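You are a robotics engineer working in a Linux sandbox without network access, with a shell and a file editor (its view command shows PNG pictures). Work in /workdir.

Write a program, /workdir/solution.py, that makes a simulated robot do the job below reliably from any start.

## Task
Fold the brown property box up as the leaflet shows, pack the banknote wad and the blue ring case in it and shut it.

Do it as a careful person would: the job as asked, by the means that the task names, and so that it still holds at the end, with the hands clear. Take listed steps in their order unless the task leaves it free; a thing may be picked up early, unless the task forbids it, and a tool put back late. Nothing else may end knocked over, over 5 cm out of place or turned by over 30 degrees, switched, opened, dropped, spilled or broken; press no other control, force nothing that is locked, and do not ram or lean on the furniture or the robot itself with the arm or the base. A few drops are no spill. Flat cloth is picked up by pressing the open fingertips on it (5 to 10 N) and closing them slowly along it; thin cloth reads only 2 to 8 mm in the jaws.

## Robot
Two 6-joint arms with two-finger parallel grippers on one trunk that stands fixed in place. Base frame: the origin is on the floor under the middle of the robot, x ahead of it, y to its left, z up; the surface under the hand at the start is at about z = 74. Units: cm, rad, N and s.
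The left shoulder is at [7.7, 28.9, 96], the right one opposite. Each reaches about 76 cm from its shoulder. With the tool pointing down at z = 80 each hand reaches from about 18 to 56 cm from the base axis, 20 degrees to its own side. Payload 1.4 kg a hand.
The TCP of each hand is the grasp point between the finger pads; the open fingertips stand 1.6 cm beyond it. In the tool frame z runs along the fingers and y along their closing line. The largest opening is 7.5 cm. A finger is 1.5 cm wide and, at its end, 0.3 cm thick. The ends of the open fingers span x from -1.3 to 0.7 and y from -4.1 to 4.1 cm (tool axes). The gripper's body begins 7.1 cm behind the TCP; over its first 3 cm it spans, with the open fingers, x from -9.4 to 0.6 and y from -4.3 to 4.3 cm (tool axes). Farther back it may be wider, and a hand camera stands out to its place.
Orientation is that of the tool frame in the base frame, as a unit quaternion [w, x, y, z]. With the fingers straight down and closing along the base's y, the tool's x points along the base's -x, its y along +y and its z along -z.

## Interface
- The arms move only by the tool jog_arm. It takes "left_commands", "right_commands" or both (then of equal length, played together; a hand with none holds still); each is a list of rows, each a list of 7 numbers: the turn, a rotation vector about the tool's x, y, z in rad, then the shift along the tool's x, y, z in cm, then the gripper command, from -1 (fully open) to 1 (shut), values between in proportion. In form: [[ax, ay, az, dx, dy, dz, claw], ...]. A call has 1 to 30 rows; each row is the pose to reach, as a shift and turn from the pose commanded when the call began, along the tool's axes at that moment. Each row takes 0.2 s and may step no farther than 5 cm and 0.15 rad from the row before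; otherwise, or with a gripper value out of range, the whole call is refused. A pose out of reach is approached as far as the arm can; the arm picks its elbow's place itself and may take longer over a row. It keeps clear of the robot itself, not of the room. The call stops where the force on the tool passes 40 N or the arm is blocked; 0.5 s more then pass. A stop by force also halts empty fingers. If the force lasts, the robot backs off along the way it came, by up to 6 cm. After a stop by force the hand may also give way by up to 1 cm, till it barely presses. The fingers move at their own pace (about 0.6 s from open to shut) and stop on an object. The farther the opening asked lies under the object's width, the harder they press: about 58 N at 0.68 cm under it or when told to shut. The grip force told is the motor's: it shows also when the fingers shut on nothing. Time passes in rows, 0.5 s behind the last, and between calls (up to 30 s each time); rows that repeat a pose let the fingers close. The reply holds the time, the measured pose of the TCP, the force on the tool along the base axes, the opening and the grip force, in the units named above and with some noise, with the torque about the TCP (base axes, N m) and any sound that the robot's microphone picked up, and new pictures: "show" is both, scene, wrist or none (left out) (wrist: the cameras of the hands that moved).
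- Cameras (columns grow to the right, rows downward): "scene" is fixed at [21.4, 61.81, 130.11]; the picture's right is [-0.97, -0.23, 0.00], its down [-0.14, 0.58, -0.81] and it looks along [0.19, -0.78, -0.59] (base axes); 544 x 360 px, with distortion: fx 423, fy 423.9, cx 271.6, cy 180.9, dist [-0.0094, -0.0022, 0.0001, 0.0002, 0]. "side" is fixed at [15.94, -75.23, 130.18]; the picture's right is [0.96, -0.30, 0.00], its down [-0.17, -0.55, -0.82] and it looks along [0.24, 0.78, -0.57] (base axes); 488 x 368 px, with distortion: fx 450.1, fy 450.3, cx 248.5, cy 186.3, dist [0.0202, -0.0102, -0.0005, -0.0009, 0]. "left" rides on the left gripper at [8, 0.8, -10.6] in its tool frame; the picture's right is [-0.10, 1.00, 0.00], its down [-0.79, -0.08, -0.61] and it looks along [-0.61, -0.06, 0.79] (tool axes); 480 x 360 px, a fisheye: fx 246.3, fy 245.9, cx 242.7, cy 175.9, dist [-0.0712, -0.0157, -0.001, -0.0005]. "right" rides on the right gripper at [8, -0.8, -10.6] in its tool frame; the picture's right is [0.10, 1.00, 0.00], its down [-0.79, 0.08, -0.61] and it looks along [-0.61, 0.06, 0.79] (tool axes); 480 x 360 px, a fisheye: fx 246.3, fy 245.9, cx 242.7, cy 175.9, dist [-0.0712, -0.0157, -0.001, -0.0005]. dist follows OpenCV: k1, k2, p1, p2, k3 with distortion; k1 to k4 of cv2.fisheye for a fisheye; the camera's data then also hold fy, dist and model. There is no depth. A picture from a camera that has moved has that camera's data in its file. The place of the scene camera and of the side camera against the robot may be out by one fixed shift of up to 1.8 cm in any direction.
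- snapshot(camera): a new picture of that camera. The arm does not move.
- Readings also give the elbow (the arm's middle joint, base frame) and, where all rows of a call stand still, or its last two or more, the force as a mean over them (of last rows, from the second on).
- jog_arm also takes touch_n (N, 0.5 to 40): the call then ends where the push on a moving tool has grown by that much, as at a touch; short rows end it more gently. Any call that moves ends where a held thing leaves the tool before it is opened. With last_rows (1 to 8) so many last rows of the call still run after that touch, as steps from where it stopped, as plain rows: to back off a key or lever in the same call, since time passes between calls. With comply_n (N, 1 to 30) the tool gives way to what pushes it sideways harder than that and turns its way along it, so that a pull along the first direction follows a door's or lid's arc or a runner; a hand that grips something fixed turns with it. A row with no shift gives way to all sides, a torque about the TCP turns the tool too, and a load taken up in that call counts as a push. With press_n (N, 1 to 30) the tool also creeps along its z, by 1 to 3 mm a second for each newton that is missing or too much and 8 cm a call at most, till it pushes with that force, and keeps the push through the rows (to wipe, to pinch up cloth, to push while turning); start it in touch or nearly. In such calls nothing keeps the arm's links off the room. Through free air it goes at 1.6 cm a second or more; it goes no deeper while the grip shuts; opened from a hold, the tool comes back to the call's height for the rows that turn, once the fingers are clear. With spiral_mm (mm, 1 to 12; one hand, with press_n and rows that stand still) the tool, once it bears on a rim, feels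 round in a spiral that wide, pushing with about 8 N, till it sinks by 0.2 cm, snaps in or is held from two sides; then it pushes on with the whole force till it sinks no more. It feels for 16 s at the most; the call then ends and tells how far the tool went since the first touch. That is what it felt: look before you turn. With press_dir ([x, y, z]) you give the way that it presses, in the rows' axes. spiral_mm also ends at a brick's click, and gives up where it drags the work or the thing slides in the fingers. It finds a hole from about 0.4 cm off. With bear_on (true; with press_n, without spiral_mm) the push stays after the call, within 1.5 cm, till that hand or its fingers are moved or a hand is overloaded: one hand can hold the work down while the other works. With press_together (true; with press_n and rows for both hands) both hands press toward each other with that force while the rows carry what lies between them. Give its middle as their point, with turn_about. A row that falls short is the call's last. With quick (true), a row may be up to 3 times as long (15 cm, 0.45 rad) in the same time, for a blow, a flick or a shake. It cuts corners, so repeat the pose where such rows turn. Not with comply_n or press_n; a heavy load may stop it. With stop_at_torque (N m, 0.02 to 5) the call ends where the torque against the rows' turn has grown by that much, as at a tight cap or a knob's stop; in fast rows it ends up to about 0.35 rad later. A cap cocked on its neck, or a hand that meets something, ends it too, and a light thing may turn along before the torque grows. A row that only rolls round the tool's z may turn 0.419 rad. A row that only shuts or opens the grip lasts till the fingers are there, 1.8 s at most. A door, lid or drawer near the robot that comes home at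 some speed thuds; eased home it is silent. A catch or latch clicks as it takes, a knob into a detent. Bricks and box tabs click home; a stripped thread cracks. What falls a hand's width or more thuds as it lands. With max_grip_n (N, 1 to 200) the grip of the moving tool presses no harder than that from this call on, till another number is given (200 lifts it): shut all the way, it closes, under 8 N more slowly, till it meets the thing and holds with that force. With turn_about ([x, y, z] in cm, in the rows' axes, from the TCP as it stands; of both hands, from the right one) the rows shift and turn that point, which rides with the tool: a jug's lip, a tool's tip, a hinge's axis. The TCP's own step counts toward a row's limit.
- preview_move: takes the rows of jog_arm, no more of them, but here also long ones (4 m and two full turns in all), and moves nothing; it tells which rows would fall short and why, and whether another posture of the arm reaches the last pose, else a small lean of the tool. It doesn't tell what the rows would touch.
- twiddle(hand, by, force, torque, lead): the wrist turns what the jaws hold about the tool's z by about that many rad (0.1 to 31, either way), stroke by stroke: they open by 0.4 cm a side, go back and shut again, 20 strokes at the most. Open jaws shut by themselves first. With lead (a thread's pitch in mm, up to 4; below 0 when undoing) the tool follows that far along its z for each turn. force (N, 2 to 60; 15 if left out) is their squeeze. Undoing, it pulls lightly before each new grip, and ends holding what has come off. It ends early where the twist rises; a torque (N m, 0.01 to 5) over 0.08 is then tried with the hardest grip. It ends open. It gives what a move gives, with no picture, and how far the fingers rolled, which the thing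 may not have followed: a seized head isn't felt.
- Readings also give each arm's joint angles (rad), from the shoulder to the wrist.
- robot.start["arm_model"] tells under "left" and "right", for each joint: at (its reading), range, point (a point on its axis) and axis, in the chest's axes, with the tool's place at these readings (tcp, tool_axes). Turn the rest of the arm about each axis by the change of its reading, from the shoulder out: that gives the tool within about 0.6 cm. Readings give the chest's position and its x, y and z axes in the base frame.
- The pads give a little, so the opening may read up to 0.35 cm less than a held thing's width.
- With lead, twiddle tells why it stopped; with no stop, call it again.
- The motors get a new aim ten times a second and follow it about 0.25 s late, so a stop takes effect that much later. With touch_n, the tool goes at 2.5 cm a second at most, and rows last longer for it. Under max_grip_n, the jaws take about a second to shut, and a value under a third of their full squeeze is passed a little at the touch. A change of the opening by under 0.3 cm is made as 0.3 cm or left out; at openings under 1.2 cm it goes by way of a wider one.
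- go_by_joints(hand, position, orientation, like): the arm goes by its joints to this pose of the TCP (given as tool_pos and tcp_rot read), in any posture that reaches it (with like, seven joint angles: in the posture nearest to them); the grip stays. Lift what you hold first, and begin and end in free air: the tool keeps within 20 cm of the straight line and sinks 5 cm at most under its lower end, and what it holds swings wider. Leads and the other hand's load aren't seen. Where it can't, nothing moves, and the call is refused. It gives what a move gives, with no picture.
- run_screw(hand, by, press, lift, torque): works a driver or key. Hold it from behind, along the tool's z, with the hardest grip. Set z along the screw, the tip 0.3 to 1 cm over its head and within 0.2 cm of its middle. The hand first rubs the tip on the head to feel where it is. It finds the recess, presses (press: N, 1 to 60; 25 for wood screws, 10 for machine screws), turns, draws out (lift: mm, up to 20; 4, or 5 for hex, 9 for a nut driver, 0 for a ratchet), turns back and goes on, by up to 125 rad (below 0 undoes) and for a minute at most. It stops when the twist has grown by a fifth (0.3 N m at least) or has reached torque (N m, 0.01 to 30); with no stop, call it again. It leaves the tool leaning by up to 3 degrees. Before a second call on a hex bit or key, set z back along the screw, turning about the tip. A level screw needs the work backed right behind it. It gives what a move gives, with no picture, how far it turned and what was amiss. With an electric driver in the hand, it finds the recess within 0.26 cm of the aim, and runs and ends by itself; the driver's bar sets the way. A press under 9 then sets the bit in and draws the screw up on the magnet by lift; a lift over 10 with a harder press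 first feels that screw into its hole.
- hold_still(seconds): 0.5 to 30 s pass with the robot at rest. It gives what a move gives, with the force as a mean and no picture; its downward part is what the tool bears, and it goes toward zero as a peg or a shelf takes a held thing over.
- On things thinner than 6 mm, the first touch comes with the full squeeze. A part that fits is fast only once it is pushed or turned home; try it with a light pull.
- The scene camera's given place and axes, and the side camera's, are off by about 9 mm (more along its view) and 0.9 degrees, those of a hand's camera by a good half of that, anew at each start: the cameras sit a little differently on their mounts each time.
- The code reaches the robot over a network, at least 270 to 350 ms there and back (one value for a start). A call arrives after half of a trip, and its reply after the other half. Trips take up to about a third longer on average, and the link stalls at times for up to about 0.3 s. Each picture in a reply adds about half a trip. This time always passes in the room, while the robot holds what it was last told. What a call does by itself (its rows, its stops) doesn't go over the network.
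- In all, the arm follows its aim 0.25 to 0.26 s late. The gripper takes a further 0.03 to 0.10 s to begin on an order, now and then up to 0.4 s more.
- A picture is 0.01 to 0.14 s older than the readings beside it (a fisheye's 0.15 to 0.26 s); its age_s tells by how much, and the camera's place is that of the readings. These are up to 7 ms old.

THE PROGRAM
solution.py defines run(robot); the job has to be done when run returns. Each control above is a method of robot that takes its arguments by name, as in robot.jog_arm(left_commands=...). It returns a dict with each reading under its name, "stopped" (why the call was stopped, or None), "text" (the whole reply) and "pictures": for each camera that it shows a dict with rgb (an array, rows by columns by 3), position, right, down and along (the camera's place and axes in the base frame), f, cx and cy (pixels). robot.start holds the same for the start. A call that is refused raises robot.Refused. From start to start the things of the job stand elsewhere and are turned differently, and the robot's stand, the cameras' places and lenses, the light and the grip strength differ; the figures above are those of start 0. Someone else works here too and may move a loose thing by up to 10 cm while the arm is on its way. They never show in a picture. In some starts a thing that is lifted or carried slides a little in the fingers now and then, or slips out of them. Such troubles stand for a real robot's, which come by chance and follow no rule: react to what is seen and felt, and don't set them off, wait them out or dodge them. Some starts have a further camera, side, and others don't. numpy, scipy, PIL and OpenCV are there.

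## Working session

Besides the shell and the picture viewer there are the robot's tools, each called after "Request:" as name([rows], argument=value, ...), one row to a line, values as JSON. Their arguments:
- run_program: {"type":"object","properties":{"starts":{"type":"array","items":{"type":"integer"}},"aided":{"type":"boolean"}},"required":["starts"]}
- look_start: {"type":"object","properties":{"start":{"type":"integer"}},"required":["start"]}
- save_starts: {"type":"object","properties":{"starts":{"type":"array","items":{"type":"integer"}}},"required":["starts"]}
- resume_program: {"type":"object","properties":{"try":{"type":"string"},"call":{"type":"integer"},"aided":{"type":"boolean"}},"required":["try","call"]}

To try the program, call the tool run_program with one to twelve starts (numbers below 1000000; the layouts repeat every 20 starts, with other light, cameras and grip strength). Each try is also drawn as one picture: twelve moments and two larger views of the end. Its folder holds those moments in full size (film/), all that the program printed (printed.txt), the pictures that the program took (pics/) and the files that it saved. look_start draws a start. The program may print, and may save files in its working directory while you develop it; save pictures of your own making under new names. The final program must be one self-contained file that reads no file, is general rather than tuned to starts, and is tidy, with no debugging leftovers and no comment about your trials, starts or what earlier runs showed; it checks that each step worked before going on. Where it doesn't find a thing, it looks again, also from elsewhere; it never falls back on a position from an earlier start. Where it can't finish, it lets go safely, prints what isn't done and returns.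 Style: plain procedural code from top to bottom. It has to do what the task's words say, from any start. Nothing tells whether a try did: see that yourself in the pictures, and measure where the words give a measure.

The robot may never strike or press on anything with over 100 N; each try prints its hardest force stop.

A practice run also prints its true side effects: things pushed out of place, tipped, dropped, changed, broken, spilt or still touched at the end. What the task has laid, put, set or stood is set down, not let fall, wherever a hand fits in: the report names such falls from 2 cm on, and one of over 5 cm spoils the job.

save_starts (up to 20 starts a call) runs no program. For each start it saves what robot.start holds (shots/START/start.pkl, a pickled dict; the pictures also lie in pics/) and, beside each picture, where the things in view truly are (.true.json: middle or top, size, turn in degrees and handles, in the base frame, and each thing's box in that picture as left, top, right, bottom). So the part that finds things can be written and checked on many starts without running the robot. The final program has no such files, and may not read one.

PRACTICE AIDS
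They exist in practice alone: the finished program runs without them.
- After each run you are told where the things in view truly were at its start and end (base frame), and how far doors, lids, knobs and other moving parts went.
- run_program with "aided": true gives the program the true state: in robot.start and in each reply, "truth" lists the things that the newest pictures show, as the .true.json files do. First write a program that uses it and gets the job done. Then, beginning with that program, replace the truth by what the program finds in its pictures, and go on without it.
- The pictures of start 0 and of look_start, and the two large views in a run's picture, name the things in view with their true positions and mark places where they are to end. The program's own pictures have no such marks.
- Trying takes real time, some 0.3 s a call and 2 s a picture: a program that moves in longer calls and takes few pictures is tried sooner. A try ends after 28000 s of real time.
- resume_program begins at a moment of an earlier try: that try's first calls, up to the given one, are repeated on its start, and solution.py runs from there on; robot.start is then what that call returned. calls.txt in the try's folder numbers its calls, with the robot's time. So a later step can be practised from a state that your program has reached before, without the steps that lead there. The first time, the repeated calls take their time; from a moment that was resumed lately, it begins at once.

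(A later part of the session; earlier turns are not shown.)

```bash
cd /workdir && cat src/d_steps.py
```

```text
# ---------------------------------------------------------------- hand poses

def grip(h, camera, lean, pitch=0.0, yaw=0.0):
    """Fingers down with the camera 'in' (over the box), 'out' or 'near' (toward the robot); then the hand
    leans out to its own side, is pitched toward the robot and yawed toward it, all in degrees."""
    s = SIDE[h]
    R = aim(-EZ, {'in': -s * EY, 'out': s * EY, 'near': -EX}[camera])
    leaning, pitching = turn(EX, -s * lean), turn(EY, -pitch)
    return turn(EZ, s * yaw) @ (leaning @ pitching if camera == 'near' else pitching @ leaning) @ R


def spot(h, u, v, z):
    """A point of the box frame, with v counted toward the hand's own side."""
    return np.array([u, SIDE[h] * v, z], float)


def wanted(h):
    """The hand's last waypoint in the box frame: point, orientation, opening."""
    p, R, gap, _ = S['want'][h]
    return apply(inv(S['box']), p), S['box'][:3, :3].T @ R, gap


def anchor(h):
    """Goes on from where the fingertips have really got to."""
    S['want'][h] = (apply(S['box'], tip(h)),) + S['want'][h][1:]
    return tip(h)


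def pin(h, u, v, R, gap=0, force=18, above=3):
    """Holds the card down on the table with the fingertips."""
    p = spot(h, u, v, CARD)
    travel(h, at(p + above * EZ, R, gap))
    go({h: landing(p, R, gap, force)}, step=2)


def rise(*hands, height=7):
    ways = {}
    for h in hands:
        p, R, gap = wanted(h)
        ways[h] = [at(p, R, gap), at(p + 0.5 * EZ, R, gap), at(p + height * EZ, R, gap)]
    go(ways, step=2, rest=0)


# ---------------------------------------------------------------- laying the blank out

# Fingertip point, way of the fingers and side of the camera, for the left hand.
STUDY = np.array([[(2, 8, 15), (0.1, -0.1, -1), (-0.3, 1, 0)],
                  [(6, 0, 11), (0.45, -0.1, -1), (-1, 0, 0)],
                  [(3, 2, 7), (0.1, -0.8, -1), (-1, 0, 0)],
                  [(6, 10, 7), (0.3, -1, -0.9), (-0.3, -1, 0)],
                  [(-6, 3, 7), (-0.25, -0.3, -1), (0, 1, 0)],
                  [(8, 4, 7), (0.5, -0.4, -1), (0.3, 1, 0)],
                  [(0, 15, 7), (0.0, 0.2, -1), (-1, 0, 0)]])


def drag_blank(goal):
    """Brings the blank to where both hands can work on it."""
    for _ in range(3):
        off = place_of(inv(goal) @ S['box'])
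        if np.hypot(*off[:2]) < 1.2 and abs(off[2]) < 3:
            return
        points = {h: spot(h, 1, 11, CARD) for h in HANDS}
        turns = {h: S['box'][:3, :3].T @ grip(h, 'out', 25, yaw=40) for h in HANDS}
        swing({h: [at(points[h] + 7 * EZ, turns[h])] for h in HANDS}, rest=0)
        go({h: landing(points[h], turns[h], 0, 5) for h in HANDS}, step=2)
        slide(goal, 5)
        S['places'].append(place_of(goal))
        rise(*HANDS)
        swing({h: [at(spot(h, 2, 12, 14), grip(h, 'out', 10, yaw=20), OPEN)] for h in HANDS}, rest=2)
        if not any([add_view(view, rough=True) for view in look(*HANDS)]):
            raise Failed('the flat box was lost from view')
        calibrate()
    raise Failed('the flat box could not be slid into reach')


# ---------------------------------------------------------------- folding

def catch_edge(h, R, edge, inward, force):
    """Sets the shut fingertips on the table beside an edge of the card and pushes against that edge."""
    outside = edge - 1.1 * inward
    travel(h, at(outside + 2.5 * EZ, R))
    go({h: landing(outside, R, 0, 3)})
    p = anchor(h)
    go({h: [at(p, R, 0, -EZ), at(p + 0.8 * inward, R, 0, 2 * inward - EZ)]}, step=0.3)
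    for push in (3, force):
        if np.linalg.norm(anchor(h) - edge) > 2:
            return None
        go(braced(h, [at(tip(h), R, 0, push * inward - 2 * EZ)]))
    return anchor(h)


def raise_back(h):
    """Pushes the back wall over almost flat, from where it springs back upright."""
    def point(a, r):
        return at(lid_point(h, a, r, 6.5), grip(h, 'near', np.interp(a, [15, 40, 90, 145], [70, 78, 75, 62]), np.interp(a, [35, 90], [20, 0])))
    o = OTHER[h]
    pin(o, 0, 16.5, grip(o, 'out', 41), 7, 18)
    travel(h, at(spot(h, 17, 14, 1.8), grip(h, 'near', 70, 20)))
    go({h: [point(9, 12)]}); rep('under', h)
    for a, r in ((25, 11), (45, 9.5), (65, 8), (90, 7), (120, 5.5), (145, 4.5), (160, 4.2), (170, 4.2)):
        go({h: [point(a, r)]}); rep(f'f [{a}]')
    p, R, _ = wanted(h)
    go({h: [at(p, R, 0, -3 * EZ)]}); rep('press', h)
    go({h: [at(lid_point(h, a, r, 6.5), R) for a, r in ((160, 4.2), (120, 4.2), (90, 4.2), (60, 4.2), (30, 5.5))]}, step=0.6)
    go({h: [at(spot(h, 10, 16, 4), R)]}, step=2)
    see_box('scene', 'side', h, o)
    expect('back', 65, 95)
    flatten_wing(h)


def lowest(R):
    """How far the shut fingertips reach under the point between them."""
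    return max(-0.6 * R[2, 0], 0.5 * R[2, 0]) + 0.27 * abs(R[2, 1])


def landing(p, R, gap, force):
    """Waypoints that set the fingertips down on the point p, and only then press."""
    p = p + (lowest(R) - 0.2) * EZ
    return [at(p + EZ, R, gap), at(p + 0.4 * EZ, R, gap), at(p, R, gap), at(p, R, gap), at(p, R, gap, -force * EZ)]


def slide(goal, force):
    """Slides the box to its goal under the fingertips of both hands, which press on it."""
    start, end = place_of(S['box']), place_of(goal)
    held = {h: anchor(h) for h in HANDS}
    pulls = {h: force * (0.5 * unit(apply(goal, p) - apply(S['box'], p)) - EZ) for h, p in held.items()}
    places = [on_table(*(start + s * (end - start))) for s in (0, 0.25, 0.5, 0.75, 1)]
    go({h: [(apply(B, held[h]), S['want'][h][1], 0.0, pulls[h]) for B in places] for h in HANDS})
    S['box'] = goal
    for _ in range(4):
        lags = {h: goal[:3, :3] @ (held[h] - tip(h)) * [1, 1, 0] for h in HANDS}
        rep(f'lags {lags}')
        if max(np.linalg.norm(lag) for lag in lags.values()) < 0.25:
            break
        go({h: [(S['want'][h][0] + lags[h],) + S['want'][h][1:]] for h in HANDS})
    go({h: [at(tip(h), wanted(h)[1], 0, -force * EZ)] for h in HANDS}, rest=0)


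def braced(h, points):
    """Ways for both hands, by which the holding hand pushes back as hard as this one pushes."""
    p, R, gap, push = S['want'][OTHER[h]]
    return {h: points, OTHER[h]: [(p, R, gap, push * EZ - 0.7 * point[3] * [1, 1, 0]) for point in points]}


def follow(h, points, limit=3.0):
    """Pushes along the waypoints, aiming beyond each by what the fingertips fell short before."""
    lead, before = np.zeros(3), wanted(h)[0]
    for p, *rest in points:
        for _ in range(5):
            go({h: [at(p + lead, *rest)]})
            short = p - tip(h)
            rep(f'f {p} err {tip(h) - p} g{gap_of(h)}/{S["now"][h+"_finger_force"]} F{felt(h).round(1)}')
            lead = lead + 0.7 * short
            lead *= min(1, limit / np.linalg.norm(lead))
            if np.linalg.norm(felt(h)) > 14:
                raise Failed('the card jammed')
            if short @ unit(p - before) < 0.45:
                break
        before = p


def fold_ear(h, end):
    """end is 1 for the back ear, -1 for the front one."""
    name = 'back' if end > 0 else 'front'
    crease = spot(h, end * (DEEP + 0.2), EAR, 2.0 if end > 0 else 1.6)
    first = S['fold'][f'{h} {name} ear'] - 30

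    def point(a, more=0):
        if end > 0:
            R = grip(h, 'near', *(np.interp(a, [20, 90, 140], ends) for ends in ((60, 55, 42), (0, 5, 35), (0, 25, 42))))
        else:
            R = grip(h, 'out', np.interp(a, [40, 150], [35, 40]), np.interp(a, [40, 150], [8, -10]))
        r = np.interp(a, [40, 90], [3.6, 3.3]) + more
        return crease + r * spot(h, -end * np.sin(np.radians(a)), np.cos(np.radians(a)), 0), R
    travel(h, at(*point(first, 2)))
    go({h: [at(*point(a)) for a in (first, -30, -10, 15) if a >= first]})
    follow(h, [point(a) for a in (40, 65, 90, 115, 135, 150, 162, 168)], 2)
    look('scene', 'side', h)
    go({h: [at(*point(a)) for a in (140, 110, 80, 60)] + [at(*point(50, 2.5))]})
    see_box(h)
    expect(f'{h} {name} ear', 80, 110)


def side_point(h, centre, radius, a):
    return spot(h, 0, centre[0] + radius * np.cos(np.radians(a)), centre[1] + radius * np.sin(np.radians(a)))


def jaws(h, inner, outer):
    """The waypoint that puts the two fingertips at these places (v, z)."""
    (v, z), (dv, dz) = np.add(inner, outer) / 2, np.subtract(outer, inner)
    return spot(h, -1.5, v, z), grip(h, 'near', np.degrees(np.arctan2(-dz, dv)), 16), np.hypot(dv, dz)


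def roll_side(h):
    o = OTHER[h]
    R = grip(h, 'near', 70, 0)
    if S['fold']['back'] < 82:
        travel(h, at(spot(h, 10, 12, 4), R))
        go({h: [at(spot(h, u, 6.5, 4), R) for u in (8, 5.3)]}); rep('nudged', h)
        go({h: [at(spot(h, 8, 6.5, 4), R), at(spot(h, 10, 14, 4), R)]}, step=0.6); rep('left')
    R = grip(h, 'near', 55, 28)
    travel(h, at(spot(h, 0, 22, 1.5), R))
    held = wanted(o)
    tilted = S['box'] @ hinge(spot(o, 0, WIDE, 0), SIDE[h] * EX, np.radians(8))
    go({o: [at(*held, -2 * EZ), at(*held, -2 * EZ, base=tilted)]}); rep('tilted', o)
    go({h: [at(spot(h, 0, 20, 0.6), R), at(spot(h, 0, 16.5, 0.6), R), at(spot(h, 0, 16.5, 2), R)]}); rep('under', h)
    go({o: [at(*held, -2 * EZ), at(*held, -12 * EZ)]}); rep('down', o)
    go({h: [at(*jaws(h, *pair)) for pair in [((15.8, 3.2), (16.3, 2.4)), ((14, 5.4), (15.5, 2.7)), ((11.8, 7), (13.8, 3)),
                                             ((9.5, 7.6), (11.8, 3)), ((8.2, 7.9), (10.4, 3))]]}); rep('up', h)
    follow(h, [jaws(h, *pair) for pair in [((6.8, 7.9), (9.2, 3)), ((5.8, 7.1), (8.8, 3)), ((5.3, 6), (8.7, 3)), ((5.2, 4.8), (8.7, 3)), ((5.4, 3.8), (8.7, 2.8)),
                                         ((5.9, 2.9), (8.7, 2.5)), ((6.5, 2.2), (8.7, 2.1))]], 4)


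def seat_tab(h):
    """Squeezes the rolled wall lightly and rocks it: one way lifts its tab over the floor, the other draws it into its slot."""
    def show(t): rep(f'{t} {S["now"][h+"_finger_force"]}', h)
    S['heard'] = ''
    go({h: [in_wall(h, 7.9, -7, 2.8)]})
    go({h: [in_wall(h, 7.9, -7, 0)]}, rest=5, max_grip_n=8); show('shut')
    for _ in range(3):
        go({h: [in_wall(h, 8.1, 3, 0)]}, step=0.3); show('out')
        go({h: [in_wall(h, 8.35, 0, 0), in_wall(h, 8.5, -4, 0, 6), in_wall(h, 8.6, -9, 0, 10)]}, step=0.3, rest=2); show('in')
        if 'click' in S['heard']:
            go({h: [in_wall(h, 8.35, 0, gap, z=z) for gap, z in ((0, 1.1), (3, 1.1), (3, 1.1), (3, 7))] + [in_wall(h, 16, 20, 3, z=9)]}, max_grip_n=200)
            see_box('scene', 'side', *HANDS)
            return
    raise Failed(f'the {h} wall did not click home')


def expect(name, low, high):
    if not low <= S['fold'][name] <= high:
        raise Failed(f'{name} {S["fold"][name]}')


def flatten_wing(h):
    lid = panel_poses(S['fold'])['lid']

    def point(a, r, gap):
        Q = lid[:3, :3] @ turn(EY, 90) @ turn(SIDE[h] * EZ, a)
        return at(apply(lid, spot(h, 15, WING, 0)) + Q @ spot(h, 0, r, 0), Q @ grip(h, 'out', 30), gap)
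    bent = S['fold'][h + ' wing']
    travel(h, point(bent, 6, 4))
    go({h: [point(bent, 2.7, 4), point(bent, 2.7, 0)]}, rest=2); rep('pinched')
    go({h: [point(a, 2.7, 0) for a in (0, -15)]}); rep('turned')
    go({h: [point(a, 2.7, 0) for a in (-27,)]}); rep('turned')
    go({h: [point(-15, 2.7, 0), point(-5, 2.7, 0), point(-5, 2.7, 4), point(-5, 2.7, 4), point(-5, 7, 4)]})
    see_box(h)
    expect(h + ' wing', -20, 8)


def pry_wing(h):
    """Bends a wing of the lid up off the table, by pushing on its edge and lifting that by friction."""
    o = OTHER[h]
    edge, inward = spot(h, 15.7, 12, 0), spot(h, 0, -1, 0)
    travel(h, home(h))
    pin(o, 14.5, 5, grip(o, 'out', 40, 10), 6, 16)
    see_box()
    for _ in range(8):
        p = catch_edge(h, grip(h, 'near', -3, 20), edge, inward, 6)
        go({h: [at(p + z * EZ, grip(h, 'near', lean, 20), 0, 6 * inward + lift * EZ)
                for lean, z, lift in ((8, 0.1, -0.5), (14, 1.0, 0.7), (20, 1.7, 0.5))]}, step=0.4)
        holding = felt(h) @ inward > 1.5
        rep(f'pry {p - edge} {tip(h) - p} {felt(h)}')
        R = wanted(h)[1]
        go(braced(h, [at(tip(h), R), at(edge - 2 * inward + 2.5 * EZ, R)]))
        if holding:
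            break
    rise(o, height=3)
    see_box('scene', 'side', h, o)
    expect(h + ' wing', 12, 45)


def lid_point(h, a, r, v):
    return spot(h, DEEP, v, 0) + turn(-EY, a) @ [r, 0, 0]


def lift_lid(h):
    """Takes the raised wing in the jaws and lifts the lid by it, so that the back crease breaks."""
    def point(lid, gap, reach=2.8, bent=27):
        T = panel_poses({**S['fold'], 'back': lid, 'lid': 0, h + ' wing': bent})[h + ' wing']
        return at(apply(T, spot(h, 15.6, WING + reach, CARD / 2)), turn(-EY, lid) @ grip(h, 'near', 62, 5), gap)
    o = OTHER[h]
    pin(o, -1, 4, grip(o, 'out', 40, 5), 4, 16)
    R = grip(h, 'near', 62, 5)
    travel(h, at(spot(h, 15.6, 14, 2.5), R, 2.6))
    go({h: [at(spot(h, 15.6, v, 1.4), R, gap) for v, gap in ((12.5, 2.6), (9.9, 2.6))]}); rep('round', h)
    go({h: [point(0, 0)]}, rest=3); rep('pinched', h)
    go({h: [point(a, 0) for a in (15, 30, 45, 62)]}); rep('up', h)
    go({h: [point(45, 0), point(28, 0), point(28, 3), point(28, 3), point(28, 3, 7)]})
    rise(o, height=3)
    see_box('scene', 'side', h, o)
    expect('back', 18, 60)


def on_front(h, angle, gap, tilt=0, reach=2.4, push=0):
    """The waypoint with the jaws round the front wall, which stands at this angle to the table while the floor
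    is tilted up about the back crease."""
    crease = DEEP * EX + turn(EY, tilt) @ spot(h, -2 * DEEP, 4, CARD / 2)
    return at(crease + turn(EY, angle) @ [-reach, 0, 0], grip(h, 'out', 35, 90 - angle), gap, -push * EZ)


def raise_front(h):
    """Tips the box on its back, takes the front wall that then stands up, and bends it while setting the box down."""
    o = OTHER[h]
    R = grip(o, 'out', 35, 20)
    travel(h, home(h))
    travel(o, at(lid_point(o, 110, 11, 5), R))
    go({o: [at(lid_point(o, a, 11, 5), R) for a in (90, 70, 50, 30)]}, step=0.6, rest=4)
    travel(o, at(spot(o, 12, 18, 10), grip(o, 'out', 30), OPEN))
    see_box('scene', 'side', o)
    tilt = S['fold']['floor']
    travel(h, on_front(h, tilt, 6, tilt, 8))
    look(h)
    go({h: [on_front(h, tilt, 6, tilt), on_front(h, tilt, 0, tilt)]}, rest=3); rep('pinched', h)
    go({h: [on_front(h, 62, 0, 62), on_front(h, 62, 0, 62, push=4), on_front(h, 90, 0, 50, push=4)]}); rep('bent', h)
    go({h: [on_front(h, 90, 0, a, push=2) for a in (35, 17, 0)]})
    S['box'] = on_table(37, 0, 0)
    go({h: [on_front(h, 85, 0, push=1), on_front(h, 80, 0), on_front(h, 80, 0, push=12)]}); rep('down', h)
    see_box('scene', 'side', h, o)


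def hold_front(h, angle):
    """Takes the front wall in the jaws, stands it at the angle and holds the box down by it."""
    now = S['fold']['front']
    travel(h, on_front(h, now, 4.5, reach=7.5))
    look(h)
    go({h: [on_front(h, now, 4.5), on_front(h, now, 0)]}, rest=3); rep('pinched', h)
    o = OTHER[h]
    if S['want'][o][3].any():
        go({o: [on_front(o, now, 0), on_front(o, now, 3), on_front(o, now, 3), on_front(o, now, 3, reach=8)]})
    go({h: [on_front(h, (now + angle) / 2, 0), on_front(h, angle, 0), on_front(h, angle, 0, push=12)]})
    see_box('scene', 'side', h, o)


def on_lid(h, angle, gap, out=0, push=0):
    """The waypoint with the jaws round the lid and one of its wings, or so far out from there."""
    R = grip(h, 'out', 60, angle - 90)
    return at(lid_point(h, angle, 9, 7) - out * R[:, 2], R, gap, -push * EZ)


def let_go(h, gap=3, out=7):
    p, R, shut = wanted(h)
    go({h: [at(p, R, shut), at(p, R, gap), at(p, R, gap), at(p - out * R[:, 2], R, gap)]}, step=1.5, max_grip_n=200)


def fold_back_ear(h):
    o = OTHER[h]
    now = S['fold']['back']
    travel(o, on_lid(o, now, 5, 8))
    go({o: [on_lid(o, now, 5), on_lid(o, now, 0)]}, rest=3); rep('pinched', o)
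    if gap_of(h) > 3:
        rise(h, height=3)
    else:
        let_go(h)
    go({o: [on_lid(o, 84, 0), on_lid(o, 84, 0, push=10)]})
    see_box('scene', 'side', h, o)
    fold_ear(h, 1)
    if h == 'left':
        let_go(o)
        see_box('scene', 'side', h, o)


def in_wall(h, v, lean, gap, push=0, z=1.1):
    """The waypoint with the jaws round a side wall."""
    return at(spot(h, -1.5, v, z), grip(h, 'near', lean, 16), gap, -push * EZ)


def pack(h):
    t = TRUTH[{'left': 'banknote wad', 'right': 'blue ring case'}[h]]
    note(t)
    R = grip(h, 'near', 0, 33)
    base = max((on_table(*(np.array(t['centre'][:2]) + S['gauge'][:2]), t['yaw'] + 90 + k) for k in range(0, 360, 180 if h == 'left' else 90)),
               key=lambda B: posture(h, at([0, 0, 7], R, OPEN, base=B))[1])
    travel(h, at([0, 0, 7], R, OPEN, base=base), rest=2)
    look(h)
    go({h: [at([0, 0, 0.6], R, OPEN, base=base)]})
    go({h: [at([0, 0, 0.6], R, 0, base=base)]}, rest=5, max_grip_n=20); rep('grip', h)
    go({h: [at([0, 0, 9], R, 0, base=base)]}, step=2)
    v = {'left': 2.9, 'right': 3.3}[h]
    travel(h, at(spot(h, -1, 19, 8), R, 0))
    go({h: [at(spot(h, -1, v, 7), R, 0), at(spot(h, 0, v, 7), R, 0)]}, step=2, rest=2)
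    look(h)
    go({h: [at(spot(h, 0, v, 0.8), R, 0)]}); rep('down', h)
    gap = gap_of(h) + 0.9
    go({h: [at(spot(h, 0, v, 0.8), R, gap)]}, rest=3, max_grip_n=200)
    go({h: [at(spot(h, 0, v, 9), R, gap)]}, step=2)
    see_box('scene', 'side', h)
    travel(h, home(h))


def round_wing(h, a, beyond=0, push=0, fold=None):
    """The waypoint with one finger behind the lid and the other behind its wing, which is folded by a degrees."""
    along, front = turn(EZ, a)[:2] @ [beyond + np.interp(a, [120, 170], [2.9, 2.3]), -0.3, 0]
    rear = min(front, -np.interp(a, [100, 140], [1, 0.1]))
    lid = panel_poses({**S['fold'], **(fold or {})})['lid']
    p = spot(h, DEEP + HIGH + 4.9, WING + 0.1 + along, (front + rear) / 2)
    return apply(lid, p), lid[:3, :3] @ turn(EY, 90) @ grip(h, 'out', 72), front - rear, push * lid[:3, :3] @ turn(SIDE[h] * EX, a) @ EZ


def clamp_wing(h):
    """Folds a wing flat against the lid and keeps both in the jaws."""
    first = S['fold'][h + ' wing'] - 25
    travel(h, at(*round_wing(h, first / 2, 3.5)))
    go({h: [at(*round_wing(h, a)) for a in (first, 5)]})
    follow(h, [round_wing(h, a, push=np.interp(a, [45, 110], [2, 1])) for a in (30, 45, 60, 75, 90, 112, 135, 155)], 4)
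    go({h: [at(*round_wing(h, 178)[:2])]}, rest=5, max_grip_n=20); rep('clamped', h)


def fold_wings(h):
    o = OTHER[h]
    now = S['fold']['back']
    travel(o, on_lid(o, now, 5, 8))
    go({o: [on_lid(o, now, 5), on_lid(o, now, 0)]}, rest=3); rep('pinched', o)
    go({o: [on_lid(o, now, 0, push=10)]})
    see_box('scene', 'side', h, o)
    clamp_wing(h)
    go({h: [at(*wanted(h), -10 * EZ)]})
    let_go(o)
    see_box('scene', 'side', h, o)
    clamp_wing(o)
    go({k: [at(*round_wing(k, 178, fold={'back': 90, 'lid': lid})[:2], 0, -3 * EZ) for lid in (10, 25, 38, 45)] for k in HANDS}, max_grip_n=200); rep('lid', *HANDS)
    let_go(h, 1.8)
    see_box('scene', 'side', h, o)


def round_corner(h, lid, tuck, push=0.0):
    """The waypoint with one finger on the tuck flap and the other over the lid, or on it once the flap is folded."""
    poses = panel_poses({**S['fold'], 'back': 90, 'lid': lid, 'tuck': tuck})
    far = apply(poses['lid'], spot(h, DEEP + HIGH + 6.3, 2.5, -0.1))
    near = apply(poses['tuck'], spot(h, DEEP + HIGH + LID + 3.2, 2.5, -0.1))
    du, _, dz = far - near
    dz = max(dz, 0.25 * du)
    return (near + [du / 2, 0, dz / 2], grip(h, 'out', 25, np.degrees(np.arctan2(dz, du))), np.hypot(du, dz),
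            push * poses['tuck'][:3, 2])


def fold_tuck(h):
    o = OTHER[h]
    p, R, _ = wanted(o)
    travel(h, home(h))
    S['box'] = on_table(41, 4, 15)
    go({o: [at(p, R, 0, -EZ)]}, rest=0)
    go({o: [at(p, R, 0, -5 * EZ)]})
    see_box('scene', 'side', h, o)
    lid = S['fold']['lid'] + S['fold']['back'] - 90
    p, R, gap, _ = round_corner(h, lid, 0)
    travel(h, at(p + 3 * EZ, R, gap))
    go({h: [at(p + 0.5 * EZ, R, gap)]})
    for a, push in ((25, 3.5), (50, 3.5), (75, 3.5), (95, 3), (114, 3)):
        go(braced(h, [at(*round_corner(h, lid + 1, a, push))])); rep(f'tuck {a}', h)
    look('scene', 'side', *HANDS)


def shut_lid(h):
    o = OTHER[h]
    held, lid = {k: S['want'][k] for k in HANDS}, S['fold']['lid'] + S['fold']['back'] - 90
    for a in (54, 62, 69):
        T = S['box'] @ hinge((DEEP, 0, HIGH), -EY, np.radians(a - lid)) @ inv(S['box'])
        go({k: [at(*held[k][:3], base=T)[:3] + held[k][3:]] for k in HANDS}); rep(f'lid {a}', h, o)
    go({k: [at(*wanted(k), -EZ)] for k in HANDS})
    let_go(o, 1.4); rep('o left')
    for near, far, push in (((-4.6, 5.7), (-1.1, 7), 2), ((-5.6, 6.1), (-1.3, 6.3), 3), ((-6, 6.3), (-1.5, 5.15), 3), ((-6, 6.3), (-1.5, 5.15), 8)):
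        go({h: [at(*straddle(h, near, far), -push * EZ)]}); rep(f'shut', h)
    rise(h, height=5)
    see_box('scene', 'side', h, o)
    for h in HANDS:
        travel(h, home(h))
    S['now'] = S['robot'].hold_still(seconds=20)
    see_box('scene', 'side', h, o)


def on_top(h, lid, above=0.0, push=0):
    """The waypoint with the shut fingertips on the lid, which is shut by so many degrees."""
    p = apply(panel_poses({**S['fold'], 'back': 90, 'lid': lid})['lid'], spot(h, DEEP + HIGH + 7, 0, -0.3 - above))
    return at(p, grip(h, 'out', 20, 5), 0, -push * EZ)


def straddle(h, near, far):
    """The waypoint that puts the two fingertips at these places (u, z) over the box."""
    (u, z), (du, dz) = np.add(near, far) / 2, np.subtract(far, near)
    return spot(h, u, 2.5, z), grip(h, 'out', 25, np.degrees(np.arctan2(dz, du))), np.hypot(du, dz)
```

```bash
cd /workdir && cat src/y_exp.py src/z_dbg.py build.py dry.py dry_stubs.py dev.py ed.py last.sh t.py
```

```text
STAGES = [('find', find_blank), ('study0', lambda: study_blank(STUDY[:3])), ('drag', lambda: drag_blank(on_table(33, 0, 0))), ('study', lambda: study_blank(STUDY)),
          ('back', lambda: (see_box(), pry_wing('left'))), ('lid', lambda: lift_lid('left')), ('back2', lambda: raise_back('left')),
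          ('bear', lambda: fold_back_ear('right')), ('bear2', lambda: fold_back_ear('left')), ('front', lambda: raise_front('left')),
          ('ears', lambda: fold_ear('right', -1)), ('hold2', lambda: hold_front('right', 80)), ('ears2', lambda: fold_ear('left', -1)),
          ('roll', lambda: (go({'right': [on_front('right', 88, 0, push=12)]}), roll_side('left'))), ('seat', lambda: seat_tab('left')), ('hold3', lambda: hold_front('left', 88)), ('roll2', lambda: roll_side('right')), ('seat2', lambda: seat_tab('right')), ('leave', lambda: (let_go('left'), [travel(h, home(h)) for h in HANDS], see_box('scene', 'side', *HANDS))), ('pack', lambda: pack('left')), ('pack2', lambda: pack('right')), ('tuck', lambda: fold_wings('left')), ('tuck2', lambda: fold_tuck('left')), ('shut', lambda: shut_lid('left')), ('end', None)]
import sys, pickle, io, builtins, base64, zlib, traceback, time
np.set_printoptions(precision=2, suppress=True, linewidth=220)
OUT = io.StringIO()
LOG = []
SHORT = {'front wall': 'front', 'back wall': 'back', 'lid': 'lid', 'tuck flap': 'tuck'}
for _s in HANDS:
    for _n, _k in (('outer wall', 'outer'), ('wall top', 'top'), ('inner wall', 'inner'), ('front ear', 'front ear'), ('back ear', 'back ear'), ('lid wing', 'wing')):
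        SHORT[_s + ' ' + _n] = _s + ' ' + _k
TRUTH = {}
OLD = {}
CALL0 = [0]
SHOWN = {}


def print(*a, **k):
    builtins.print(*a, **k, file=OUT)


def note(*a):
    print(f'[{CALL0[0] + len(LOG)}]', *[round(float(x), 2) if isinstance(x, (float, np.floating)) else x for x in a])


def true_fold():
    f = {SHORT[n[19:]]: t for n, t in TRUTH.items() if 'moves' in t}
    out = {k: t['now'] for k, t in f.items()}
    for k, t in f.items():
        if k.endswith('ear') and k.split()[1] not in out and TRUTH.get('brown property box', {}).get('tilt', 9) < 2:
            a = np.array(t['axis']) * SIDE[k.split()[0]]
            out[k.split()[1]] = round(float(np.degrees(np.arctan2(abs(a[2]), np.sign(a[0]) * np.hypot(*a[:2])))), 1)
    return out


def abbr(k):
    return ''.join(w[0] for w in k.split()).upper() if ' ' in k else k


def rep(tag='', *hands):
    b = TRUTH.get('brown property box')
    s = tag
    if b:
        where = f" box {b['centre']} y{b['yaw'] + 90:.0f} t{b['tilt']} "
        s += (where if where != SHOWN.get('box') else ' ') + ' '.join(f'{abbr(k)}={v:.3g}' for k, v in sorted(true_fold().items()) if abs(v - SHOWN.get(k, 0)) > 0.8)
        SHOWN.update({k: v for k, v in true_fold().items() if abs(v - SHOWN.get(k, 0)) > 0.8}, box=where)
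    for h in hands:
        s += f" | {h[0]} tip {tip(h)} err {tip(h) - apply(inv(S['box']), S['want'][h][0])} gap {gap_of(h)}"
    if s.strip() != 'see': note(s)


class Spy:
    def __init__(self, robot):
        self.robot, self.start, self.Refused = robot, robot.start, robot.Refused

    def __getattr__(self, name):
        def call(**k):
            r = getattr(self.robot, name)(**k)
            if r.get('truth'):
                if name != 'snapshot': OLD.update(TRUTH); TRUTH.clear()
                TRUTH.update({t['name']: t for t in r['truth']})
            e = dict({a: b for a, b in r.items() if a != 'pictures'}, call=name, pics=list(r.get('pictures') or {}))
            if e['pics']:
                e['S'] = pickle.dumps({a: ({x: y for x, y in b.items() if x not in ('pictures', 'truth')} if a == 'now' else b) for a, b in S.items() if a not in ('robot', 'bright', 'views', 'heard')})
            LOG.append(e)
            if name != 'snapshot':
                extra = [l for l in r['text'].split('\n') if not l.startswith(('t:', 'left_', 'right_', 'chest', 'stops so far', 'left joints', 'right joints'))]
                if extra: note('>>', extra)
            return r
        return call


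def checkpoint(name):
    st = {a: b for a, b in S.items() if a not in ('robot', 'heard')}
    st['now'] = {a: b for a, b in S['now'].items() if a != 'pictures'}
    if name not in ('find', 'park', 'drag'): st['bright'] = {}
    st['heard'] = ''
    pickle.dump((CALL0[0] + len(LOG), st), open(f'ck_{name}.pkl', 'wb'))
    note('== before', name)


def run(robot):
    spy = Spy(robot)
    TRUTH.update({t['name']: t for t in robot.start.get('truth') or []})
    t0 = time.process_time()
    try:
        if RESUME:
            CALL0[0], st = pickle.loads(zlib.decompress(base64.b64decode(RESUME)))
            S.update(st, robot=spy)
        else:
            begin(spy)
        names = [n for n, _ in STAGES]
        for name, stage in STAGES[names.index(FIRST) if FIRST else 0:]:
            checkpoint(name)
            if name == LAST: break
            stage()
            rep('after ' + name)
    except Exception:
        print(' < '.join(f'{f.name}:{f.lineno}' for f in traceback.extract_tb(sys.exc_info()[2])[:0:-1]), repr(sys.exc_info()[1]))
    finally:
        note('cpu', time.process_time() - t0)
        pickle.dump(LOG, open('log.pkl', 'wb'))
        open('out.txt', 'w').write(OUT.getvalue())


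def true_box():
    b = TRUTH.get('brown property box')
    if b and b['tilt'] > 10:
        return np.r_[TRUTH['brown property box back wall']['pivot'][:2] - DEEP * S['box'][:2, 0], place_of(S['box'])[2] - S['gauge'][2]]
    A, B = ([np.zeros(2)], [b['centre'][:2]]) if b else ([], [])
    for n, p in (('left outer wall', (0, WIDE)), ('right outer wall', (0, -WIDE)), ('front wall', (-DEEP, 0)), ('back wall', (DEEP, 0))):
        if 'brown property box ' + n in TRUTH:
            A.append(p); B.append(TRUTH['brown property box ' + n]['pivot'][:2])
    A, B = np.array(A) @ [1, 1j], np.array(B) @ [1, 1j]
    a = np.degrees(np.angle(np.vdot(A - A.mean(), B - B.mean())))
    if b: a = np.clip(a, b['yaw'] + 89.5, b['yaw'] + 90.5) if len(A) > 2 else b['yaw'] + 90
    c = B.mean() - np.exp(1j * np.radians(a)) * A.mean()
    return np.array([c.real, c.imag, a])


def see_box(*cameras):
    look(*[c for c in cameras if c in S['slip']])
    S.setdefault('gauge', place_of(S['box']) - true_box())
    S['box'] = on_table(*(true_box() + S['gauge']))
    S['fold'].update(true_fold(), floor=TRUTH.get('brown property box', {'tilt': 0})['tilt'])
    rep('see')


#!/usr/bin/env python3
# build.py [first] [last] [rundir]  : dev build; resumes from checkpoint 'first' of rundir, stops before 'last'
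import sys,glob,base64,zlib,pickle
a=sys.argv[1:]+['-']*3;first,last,run=[None if x=='-' else x for x in a[:3]]
src=''.join(open(f).read() for f in sorted(glob.glob('/workdir/src/*.py')))
res=None
if first:
    f=sorted(glob.glob(f'/workdir/runs/{run or ""}*/ck_{first}.pkl'))[-1];b=open(f,'rb').read();res=base64.b64encode(zlib.compress(b)).decode()
    print('resume',f.split('/')[-2],'call',pickle.loads(b)[0])
open('/workdir/solution.py','w').write(src+f'\nFIRST, LAST, RESUME = {first!r}, {last!r}, {res!r}\n')
compile(src,'s','exec')
#!/usr/bin/env python3
# kinematic dry run of the built solution.py (resumed builds only); optional x y yaw of the box
import sys,collections
G={'__name__':'sol'};exec(compile(open('/workdir/solution.py').read(),'solution.py','exec'),G);np=G['np'];S=G['S']
import builtins
worst={}
def play(paths,**k):
    plans={h:G['commands'](h,p) for h,p in paths.items()}
    q={h:G['joints'](h) for h in G['HANDS']}
    f=sys._getframe(1);tr=[]
    while f.f_code.co_name!='run':
        if f.f_code.co_name not in('go','swing','<lambda>'): tr.append(f'{f.f_code.co_name}:{f.f_lineno}')
        f=f.f_back
    things=G['obstacles']()
    qc={h:G['ik'](h,S['cmd'][h],q[h])[0] for h in q}
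    for i,row in enumerate(zip(*paths.values())):
        for h,pt in zip(paths,row):
            q[h],room=G['posture'](h,pt,q[h]);o=G['OTHER'][h]
            c=np.r_[room*10,G['clearances'](h,q[h],pt[2],[G['apply'](G['true_pose'](o,q[o]),G['hand_points'](o,S['want'][o][2])),things[np.linalg.norm(things-pt[0],axis=1)>5]],G['balls'](o,q[o]))]
            qc[h]=G['ik'](h,plans[h][i][0],qc[h])[0]
            c[[1,2,4]]=np.minimum(c[[1,2,4]],G['clearances'](h,qc[h],pt[2],[G['apply'](G['true_pose'](o,qc[o]),G['hand_points'](o,S['want'][o][2]))],G['balls'](o,qc[o]))[[0,1,3]])
            key=(h[0],'<'.join(tr[:2]));worst[key]=np.minimum(worst.get(key,c),c)
    for h in paths:
        S['want'][h]=paths[h][-1];S['cmd'][h]=plans[h][-1][0];S['way'][h]=np.zeros(6);S['torque'][h]=np.zeros(6)
        j=np.zeros(7);j[G['LIVE']]=q[h];S['now'][h+'_joint angles']=j;S['now'][h+'_finger_gap']=paths[h][-1][2]
G['play']=play;G['look']=lambda *a:[];G['note']=G['rep']=lambda *a:None
G['true_fold']=lambda:collections.defaultdict(lambda:90.)
def ck(name):
    if len(sys.argv)>3 and not worst: S['box']=G['on_table'](*map(float,sys.argv[1:4]))
G['checkpoint']=ck
exec(open('/workdir/dry_stubs.py').read(),G)
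class R: start={};Refused=KeyError
import os;os.chdir('/tmp');G['run'](R)
for k,c in worst.items():
    if os.environ.get('ALL') or c[0]<1 or c[1]<1.2 or c[2]<2 or c[3]<-0.7 or c[4]<1 or c[5]<0.5: builtins.print(k,'room*10,arm,slab,table,hand,box',c)
builtins.print(G['OUT'].getvalue()[-700:],'dry done')
def expect(name,lo,hi): S['fold'][name]=(lo+hi)/2 if lo!=18 else 26
def felt(h): return np.array([0,-5.*SIDE[h],0])
_go=go
REC=[]
def go(*a,**k):
    _go(*a,**k); S['heard']='click'
    f=sys._getframe(1);n=f.f_code.co_name
    while f.f_back.f_code.co_name not in('<lambda>','run'): f=f.f_back
    for h,pts in a[0].items():
        for p in pts: REC.append((f.f_code.co_name,n,h,at(*p,base=inv(S['box'])),place_of(S['box'])))
    pickle.dump(REC,open('/tmp/rec.pkl','wb'))
TRUTH.update({'banknote wad':dict(centre=[44.9,27.8],yaw=92),'blue ring case':dict(centre=[43.9,-28.7],yaw=85)})
def see_box(*a,**k):
    n=sys._getframe(1).f_code.co_name
    if n=='raise_front': S['fold'].update({'floor':87} if len(a)==3 else {'floor':0,'front':80})
    if n=='hold_front': S['fold']['front']=sys._getframe(1).f_locals.get('angle')
    if n=='fold_back_ear': S['fold']['back']=84
    if n=='seat_tab': S['fold'].update({sys._getframe(1).f_locals['h']+' '+k:90 for k in ('outer','top','inner')},back=89,front=89)
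    if n=='fold_wings': S['fold'].update({'left wing':170,'lid':45 if S['want']['left'][2]==1.8 else 0})
    if n=='shut_lid': S['fold'].update({'lid':90,'tuck':90,'left wing':90,'right wing':90})
# offline helpers: from dev import *
import glob as _g, pickle, json, sys
exec(''.join(open(f).read() for f in sorted(_g.glob('/workdir/src/[a-y]*.py'))))
np.set_printoptions(precision=2, suppress=True, linewidth=220)
def note(*a): print(*a)
def rep(*a): pass
class _R: pass
def boot(s=0):
    r=_R(); r.start=pickle.load(open(f'/workdir/shots/{s}/start.pkl','rb')); begin(r); return r
def margins(h,pt,opt=None,near=0):
    """joint room and clearances (arm, slab, table, hand, box)"""
    q,room=posture(h,pt); opt=opt or home(OTHER[h]);o=posture(OTHER[h],opt)[0];ob=obstacles()
    return np.r_[room,clearances(h,q,pt[2],[apply(tcp(opt),hand_points(OTHER[h],opt[2])),ob[(np.linalg.norm(ob-pt[0],axis=1)>near)&(ob[:,2]>TABLE+.5)|(np.arange(len(ob))==np.linalg.norm(ob-pt[0],axis=1).argmax())]],balls(OTHER[h],o))]
def draw(pts,fold,name=None,sc=9):
    """three orthographic views in the box frame"""
    Bi=inv(S['box']);po=panel_poses({**{k:0 for k in PANELS},**fold});ims=[]
    for a,b in ((-EY,EZ),(EX,EZ),(-EY,EX)):
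        im=np.full((36*sc,52*sc,3),255,np.uint8);oy=32*sc if b is EZ else 19*sc
        px=lambda P:np.c_[26*sc+sc*P@a,oy-sc*P@b].round().astype(np.int32)
        for k,p in PANELS.items(): cv2.polylines(im,[px(apply(po[k],p[3]))],True,(0,110,170),1,cv2.LINE_AA)
        for h,pt in pts.items():
            col=(200,0,0) if h=='left' else (0,130,0)
            for pc in hand_pieces(h,pt[2]): cv2.polylines(im,[cv2.convexHull(px(apply(Bi@tcp(pt),pc)))],True,col,1,cv2.LINE_AA)
            for x in np.c_[balls(h,posture(h,pt)[0])][9:13]: cv2.circle(im,tuple(map(int,px(apply(Bi,x[None,:3]))[0])),int(x[3]*sc),col,1,cv2.LINE_AA)
        if a is EX: cv2.polylines(im,[cv2.convexHull(px(apply(Bi,corners((0,16.7),(0,),(79.8,86.1)))))],True,(0,0,0),1)
        ims.append(im)
    o=np.hstack(ims)
    if name: cv2.imwrite(name,o)
    return o
def load_run(run):
    """the pictures of a dev run as (view, state, truth, file)"""
    L=pickle.load(open(run+'/log.pkl','rb'));fs=sorted(f for f in _g.glob(run+'/pics/*.png') if '/000_' not in f);out=[]
    es=[(e,n) for e in L for n in sorted(e['pics'])]
    for (e,n),f in zip(es,fs[len(fs)-len(es):]):
        assert f.endswith(n+'.png'),(f,n)
        st=pickle.loads(e['S']);S.update(st);c=json.load(open(f[:-3]+'json'));c['rgb']=cv2.imread(f)[...,::-1]
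        out.append((make_view(n,c),st,{t['name']:t for t in e.get('truth') or []},f))
    return out
def true_place(T):
    b=T['brown property box'];c=np.array(b['centre'][:2]);a=b['yaw']+90
    l,r=T.get('brown property box left outer wall'),T.get('brown property box right outer wall')
    if l and r: d=np.array(l['pivot'])-r['pivot'];a=np.clip(np.degrees(np.arctan2(-d[0],d[1])),a-.5,a+.5)
    return np.r_[c,a]
exec(open('/workdir/src/z_dbg.py').read().split('def print')[0].replace('OUT = io','_OUT = io'))
def groups(run):
    """lists of pictures taken together: (views, state, truth, files)"""
    import glob
    run=sorted(glob.glob(f'/workdir/runs/{run}*'))[-1];out=[];last=None
    for v,st,T,f in load_run(run):
        t=st['now']['t']
        if t!=last: out.append(([],st,{},[]))
        out[-1][0].append(v);out[-1][2].update(T);out[-1][3].append(f);last=t
    return out
def overlay(view,shape,state,col=(0,255,0),im=None):
    im=np.ascontiguousarray(view['rgb'][...,::-1].astype(np.uint8)) if im is None else im
    for p in sight(view,view['pose'],shape,state)[1]: cv2.circle(im,tuple((p*4).round().astype(int)),4,col,-1,cv2.LINE_AA,2)
    return im
def tile(ims,cols,name='m.png',sc=1):
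    H=max(i.shape[0] for i in ims);W=max(i.shape[1] for i in ims);M=np.zeros((-(-len(ims)//cols)*H,cols*W,3),np.uint8)
    for k,i in enumerate(ims): M[k//cols*H:k//cols*H+i.shape[0],k%cols*W:k%cols*W+i.shape[1]]=i
    cv2.imwrite(name,cv2.resize(M,None,fx=sc,fy=sc,interpolation=cv2.INTER_AREA))
def sub(f,*pairs):
    f='/workdir/src/'+f if '/' not in f else f
    s=open(f).read()
    for a,b in zip(pairs[::2],pairs[1::2]):
        assert a in s,(f,a)
        s=s.replace(a,b)
    open(f,'w').write(s)
def func(f,text):
    """replace (or append) top-level functions"""
    import re
    f='/workdir/src/'+f if '/' not in f else f
    s=open(f).read()
    for blk in re.split(r'\n(?=def )','\n'+text.strip())[1:]:
        name=re.match(r'def (\w+)',blk)[1]
        m=re.search(r'^def '+name+r'\(.*?(?=^[^\s)]|\Z)',s,re.S|re.M)
        s=s[:m.start()]+blk.rstrip()+'\n\n\n'+s[m.end():] if m else s.rstrip()+'\n\n\n'+blk.rstrip()+'\n\n\n'
    open(f,'w').write(s)
#!/bin/bash
D=$(ls -d /workdir/runs/* | tail -1); ln -sfn $D /workdir/L; echo $D; grep -v '^$' $D/out.txt | cut -c1-${1:-220}
from dev import *
import time
ims=[]
for run in ('044','051'):
  G=groups(run)
  for i,(vs,st,T,fs) in enumerate(G[:-1]):
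    nxt=G[i+1][1]
    S.update(st)
    fold={**nxt['fold'],**{SHORT[n[19:]]:t['now'] for n,t in T.items() if 'moves' in t}}
    true=np.r_[place_of(nxt['box']),[fold[k] for k in PANELS]]
    rng=np.random.default_rng(i)
    doubt=np.r_[0.7,0.7,3,[8 if abs(fold[k])>20 else 1.5 for k in PANELS]];doubt[3]=0.3 if fold['floor']<5 else 8
    guess=true+rng.normal(size=20)*doubt*0.7*(doubt!=1.5)
    t=time.time();views=[trace_edges(v) for v in vs if v['name'] in HANDS]
    x,sd,q=fit_shape(views,BOX,guess,doubt)
    e=x-true
    print(fs[0][-14:],len(views),'q%.2f'%q,'t%.1f'%(time.time()-t),e[:3],sd[:3],{k:(round(e[3+j]),round(sd[3+j],1)) for j,k in enumerate(PANELS) if abs(e[3+j])>3})
    for v in views: ims.append(overlay(v,BOX,x))
tile(ims[:24],6,sc=0.66)
```

```bash
cd /workdir && sed -i 's/    x,sd,q=fit_shape/    if not views: continue\n    x,sd,q=fit_shape/' t.py && python3 t.py 2>&1 | cut -c1-200; ls runs | tail -5; du -sh runs
```

```text
/142_scene.png 2 q0.91 t0.6 [-0.02  0.13 -0.26] [0.08 0.12 0.19] {}
s/152_left.png 1 q0.81 t0.3 [-0.32  0.1  -1.29] [0.15 0.15 0.33] {'back': (-7, np.float64(0.9))}
/158_scene.png 2 q0.90 t0.5 [ 0.16 -0.36 -0.28] [0.08 0.14 0.18] {}
/173_scene.png 1 q0.74 t0.3 [-0.14 -0.06  0.38] [0.14 0.15 0.55] {'back': (-15, np.float64(1.2)), 'right back ear': (6, np.float64(3.7))}
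/177_right.png 1 q0.89 t0.3 [-0.14 -0.15  0.41] [0.12 0.1  0.28] {}
/183_scene.png 2 q0.91 t0.7 [0.14 0.03 0.82] [0.08 0.15 0.19] {}
/198_scene.png 1 q0.91 t0.4 [-0.21  0.04 -0.07] [0.12 0.14 0.51] {}
s/202_left.png 1 q0.93 t0.4 [-0.02  0.16  0.21] [0.12 0.1  0.27] {'right back ear': (-9, np.float64(5.8))}
/204_scene.png 2 q0.91 t0.8 [ 0.03  0.13 -0.01] [0.08 0.08 0.18] {}
/214_scene.png 1 q0.89 t0.5 [ 0.08 -0.06  1.77] [0.15 0.16 0.34] {'left back ear': (5, np.float64(4.8)), 'right back ear': (-4, np.float64(3.3))}
s/218_left.png 1 q0.65 t0.5 [-1.02 -0.69 -3.58] [0.2  0.32 0.4 ] {'back': (-5, np.float64(1.6))}
/223_scene.png 2 q0.91 t0.9 [ 0.14 -0.22  0.16] [0.07 0.09 0.18] {}
/237_scene.png 1 q0.75 t0.6 [-0.08 -0.16  0.47] [0.11 0.12 0.31] {'left back ear': (-11, np.float64(7.7)), 'right front ear': (15, np.float64(3.8))}
/241_right.png 1 q0.82 t0.5 [ 0.04 -0.39  0.38] [0.14 0.11 0.35] {'front': (6, np.float64(1.8)), 'right front ear': (-9, np.float64(6.5)), 'right back ear': (9, np.float64(6.1))}
/243_right.png 1 q0.89 t0.6 [ 0.14  0.12 -0.58] [0.12 0.12 0.34] {}
/247_scene.png 2 q0.92 t1.1 [0.14 0.03 0.29] [0.07 0.08 0.19] {'front': (4, np.float64(0.6)), 'right front ear': (4, np.float64(1.5))}
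/261_scene.png 1 q0.84 t0.6 [-0.1   0.2  -0.07] [0.11 0.11 0.3 ] {'front': (6, np.float64(1.6)), 'left front ear': (-5, np.float64(2.7)), 'right back ear': (-8, np.float64(7.4))}
s/265_left.png 1 q0.90 t0.6 [-0.07  0.15 -0.44] [0.14 0.11 0.34] {'left back ear': (-10, np.float64(4.2)), 'right back ear': (4, np.float64(8.0))}
/299_scene.png 2 q0.89 t1.7 [0.07 0.08 0.31] [0.08 0.08 0.19] {'left front ear': (-6, np.float64(2.3)), 'left back ear': (-17, np.float64(2.5))}
s/304_left.png 1 q0.92 t0.9 [0.07 0.04 0.38] [0.11 0.1  0.31] {'front': (6, np.float64(0.7)), 'left inner': (8, np.float64(5.0)), 'right front ear': (-6, np.float64(5.2))}
/308_scene.png 2 q0.85 t1.6 [ 0.06  0.   -0.5 ] [0.07 0.07 0.21] {'front': (6, np.float64(0.7)), 'left outer': (4, np.float64(1.2)), 'left front ear': (-7, np.float64(2.1)), 'right front ear': (3, np.
/330_scene.png 2 q0.87 t2.1 [-0.09 -0.12 -0.49] [0.08 0.07 0.22] {'left outer': (-4, np.float64(1.0)), 'left top': (19, np.float64(3.7)), 'left inner': (-14, np.float64(4.1)), 'left front ear': (-4, n
/337_scene.png 2 q0.84 t2.0 [-0.23  0.01  0.59] [0.15 0.2  0.81] {'front': (-9, np.float64(5.3)), 'left outer': (-6, np.float64(2.0)), 'left top': (8, np.float64(5.4)), 'left front ear': (7, np.float6
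s/342_left.png 1 q0.73 t1.0 [ 0.03 -0.16 -1.2 ] [0.17 0.26 0.85] {'front': (4, np.float64(4.9)), 'left outer': (4, np.float64(3.3)), 'left top': (11, np.float64(5.5)), 'left front ear': (-6, np.float6
s/347_left.png 1 q0.81 t1.1 [ 0.01 -0.06 -0.41] [0.12 0.1  0.3 ] {'front': (3, np.float64(0.8)), 'left top': (-4, np.float64(5.7)), 'left inner': (-5, np.float64(5.6)), 'left front ear': (-3, np.float
/351_scene.png 1 q0.86 t1.1 [ 0.01 -0.38 -0.31] [0.12 0.1  0.29] {'back': (-4, np.float64(1.0)), 'left outer': (-4, np.float64(0.6)), 'left top': (-4, np.float64(5.7)), 'left front ear': (3, np.float6
/356_right.png 1 q0.43 t1.0 [-0.87 -0.71 -3.32] [0.69 0.36 2.91] {'front': (-13, np.float64(8.0)), 'left outer': (5, np.float64(8.0)), 'left top': (8, np.float64(8.0)), 'left inner': (4, np.float64(8.
/361_right.png 1 q0.80 t1.1 [ 0.01  0.01 -0.08] [0.12 0.1  0.38] {'left outer': (-5, np.float64(1.7)), 'left top': (-9, np.float64(5.9)), 'left inner': (-10, np.float64(5.3)), 'left front ear': (7, np
058_start13
059_start13
060_start13
061_start13
062_start13
623M	runs
```

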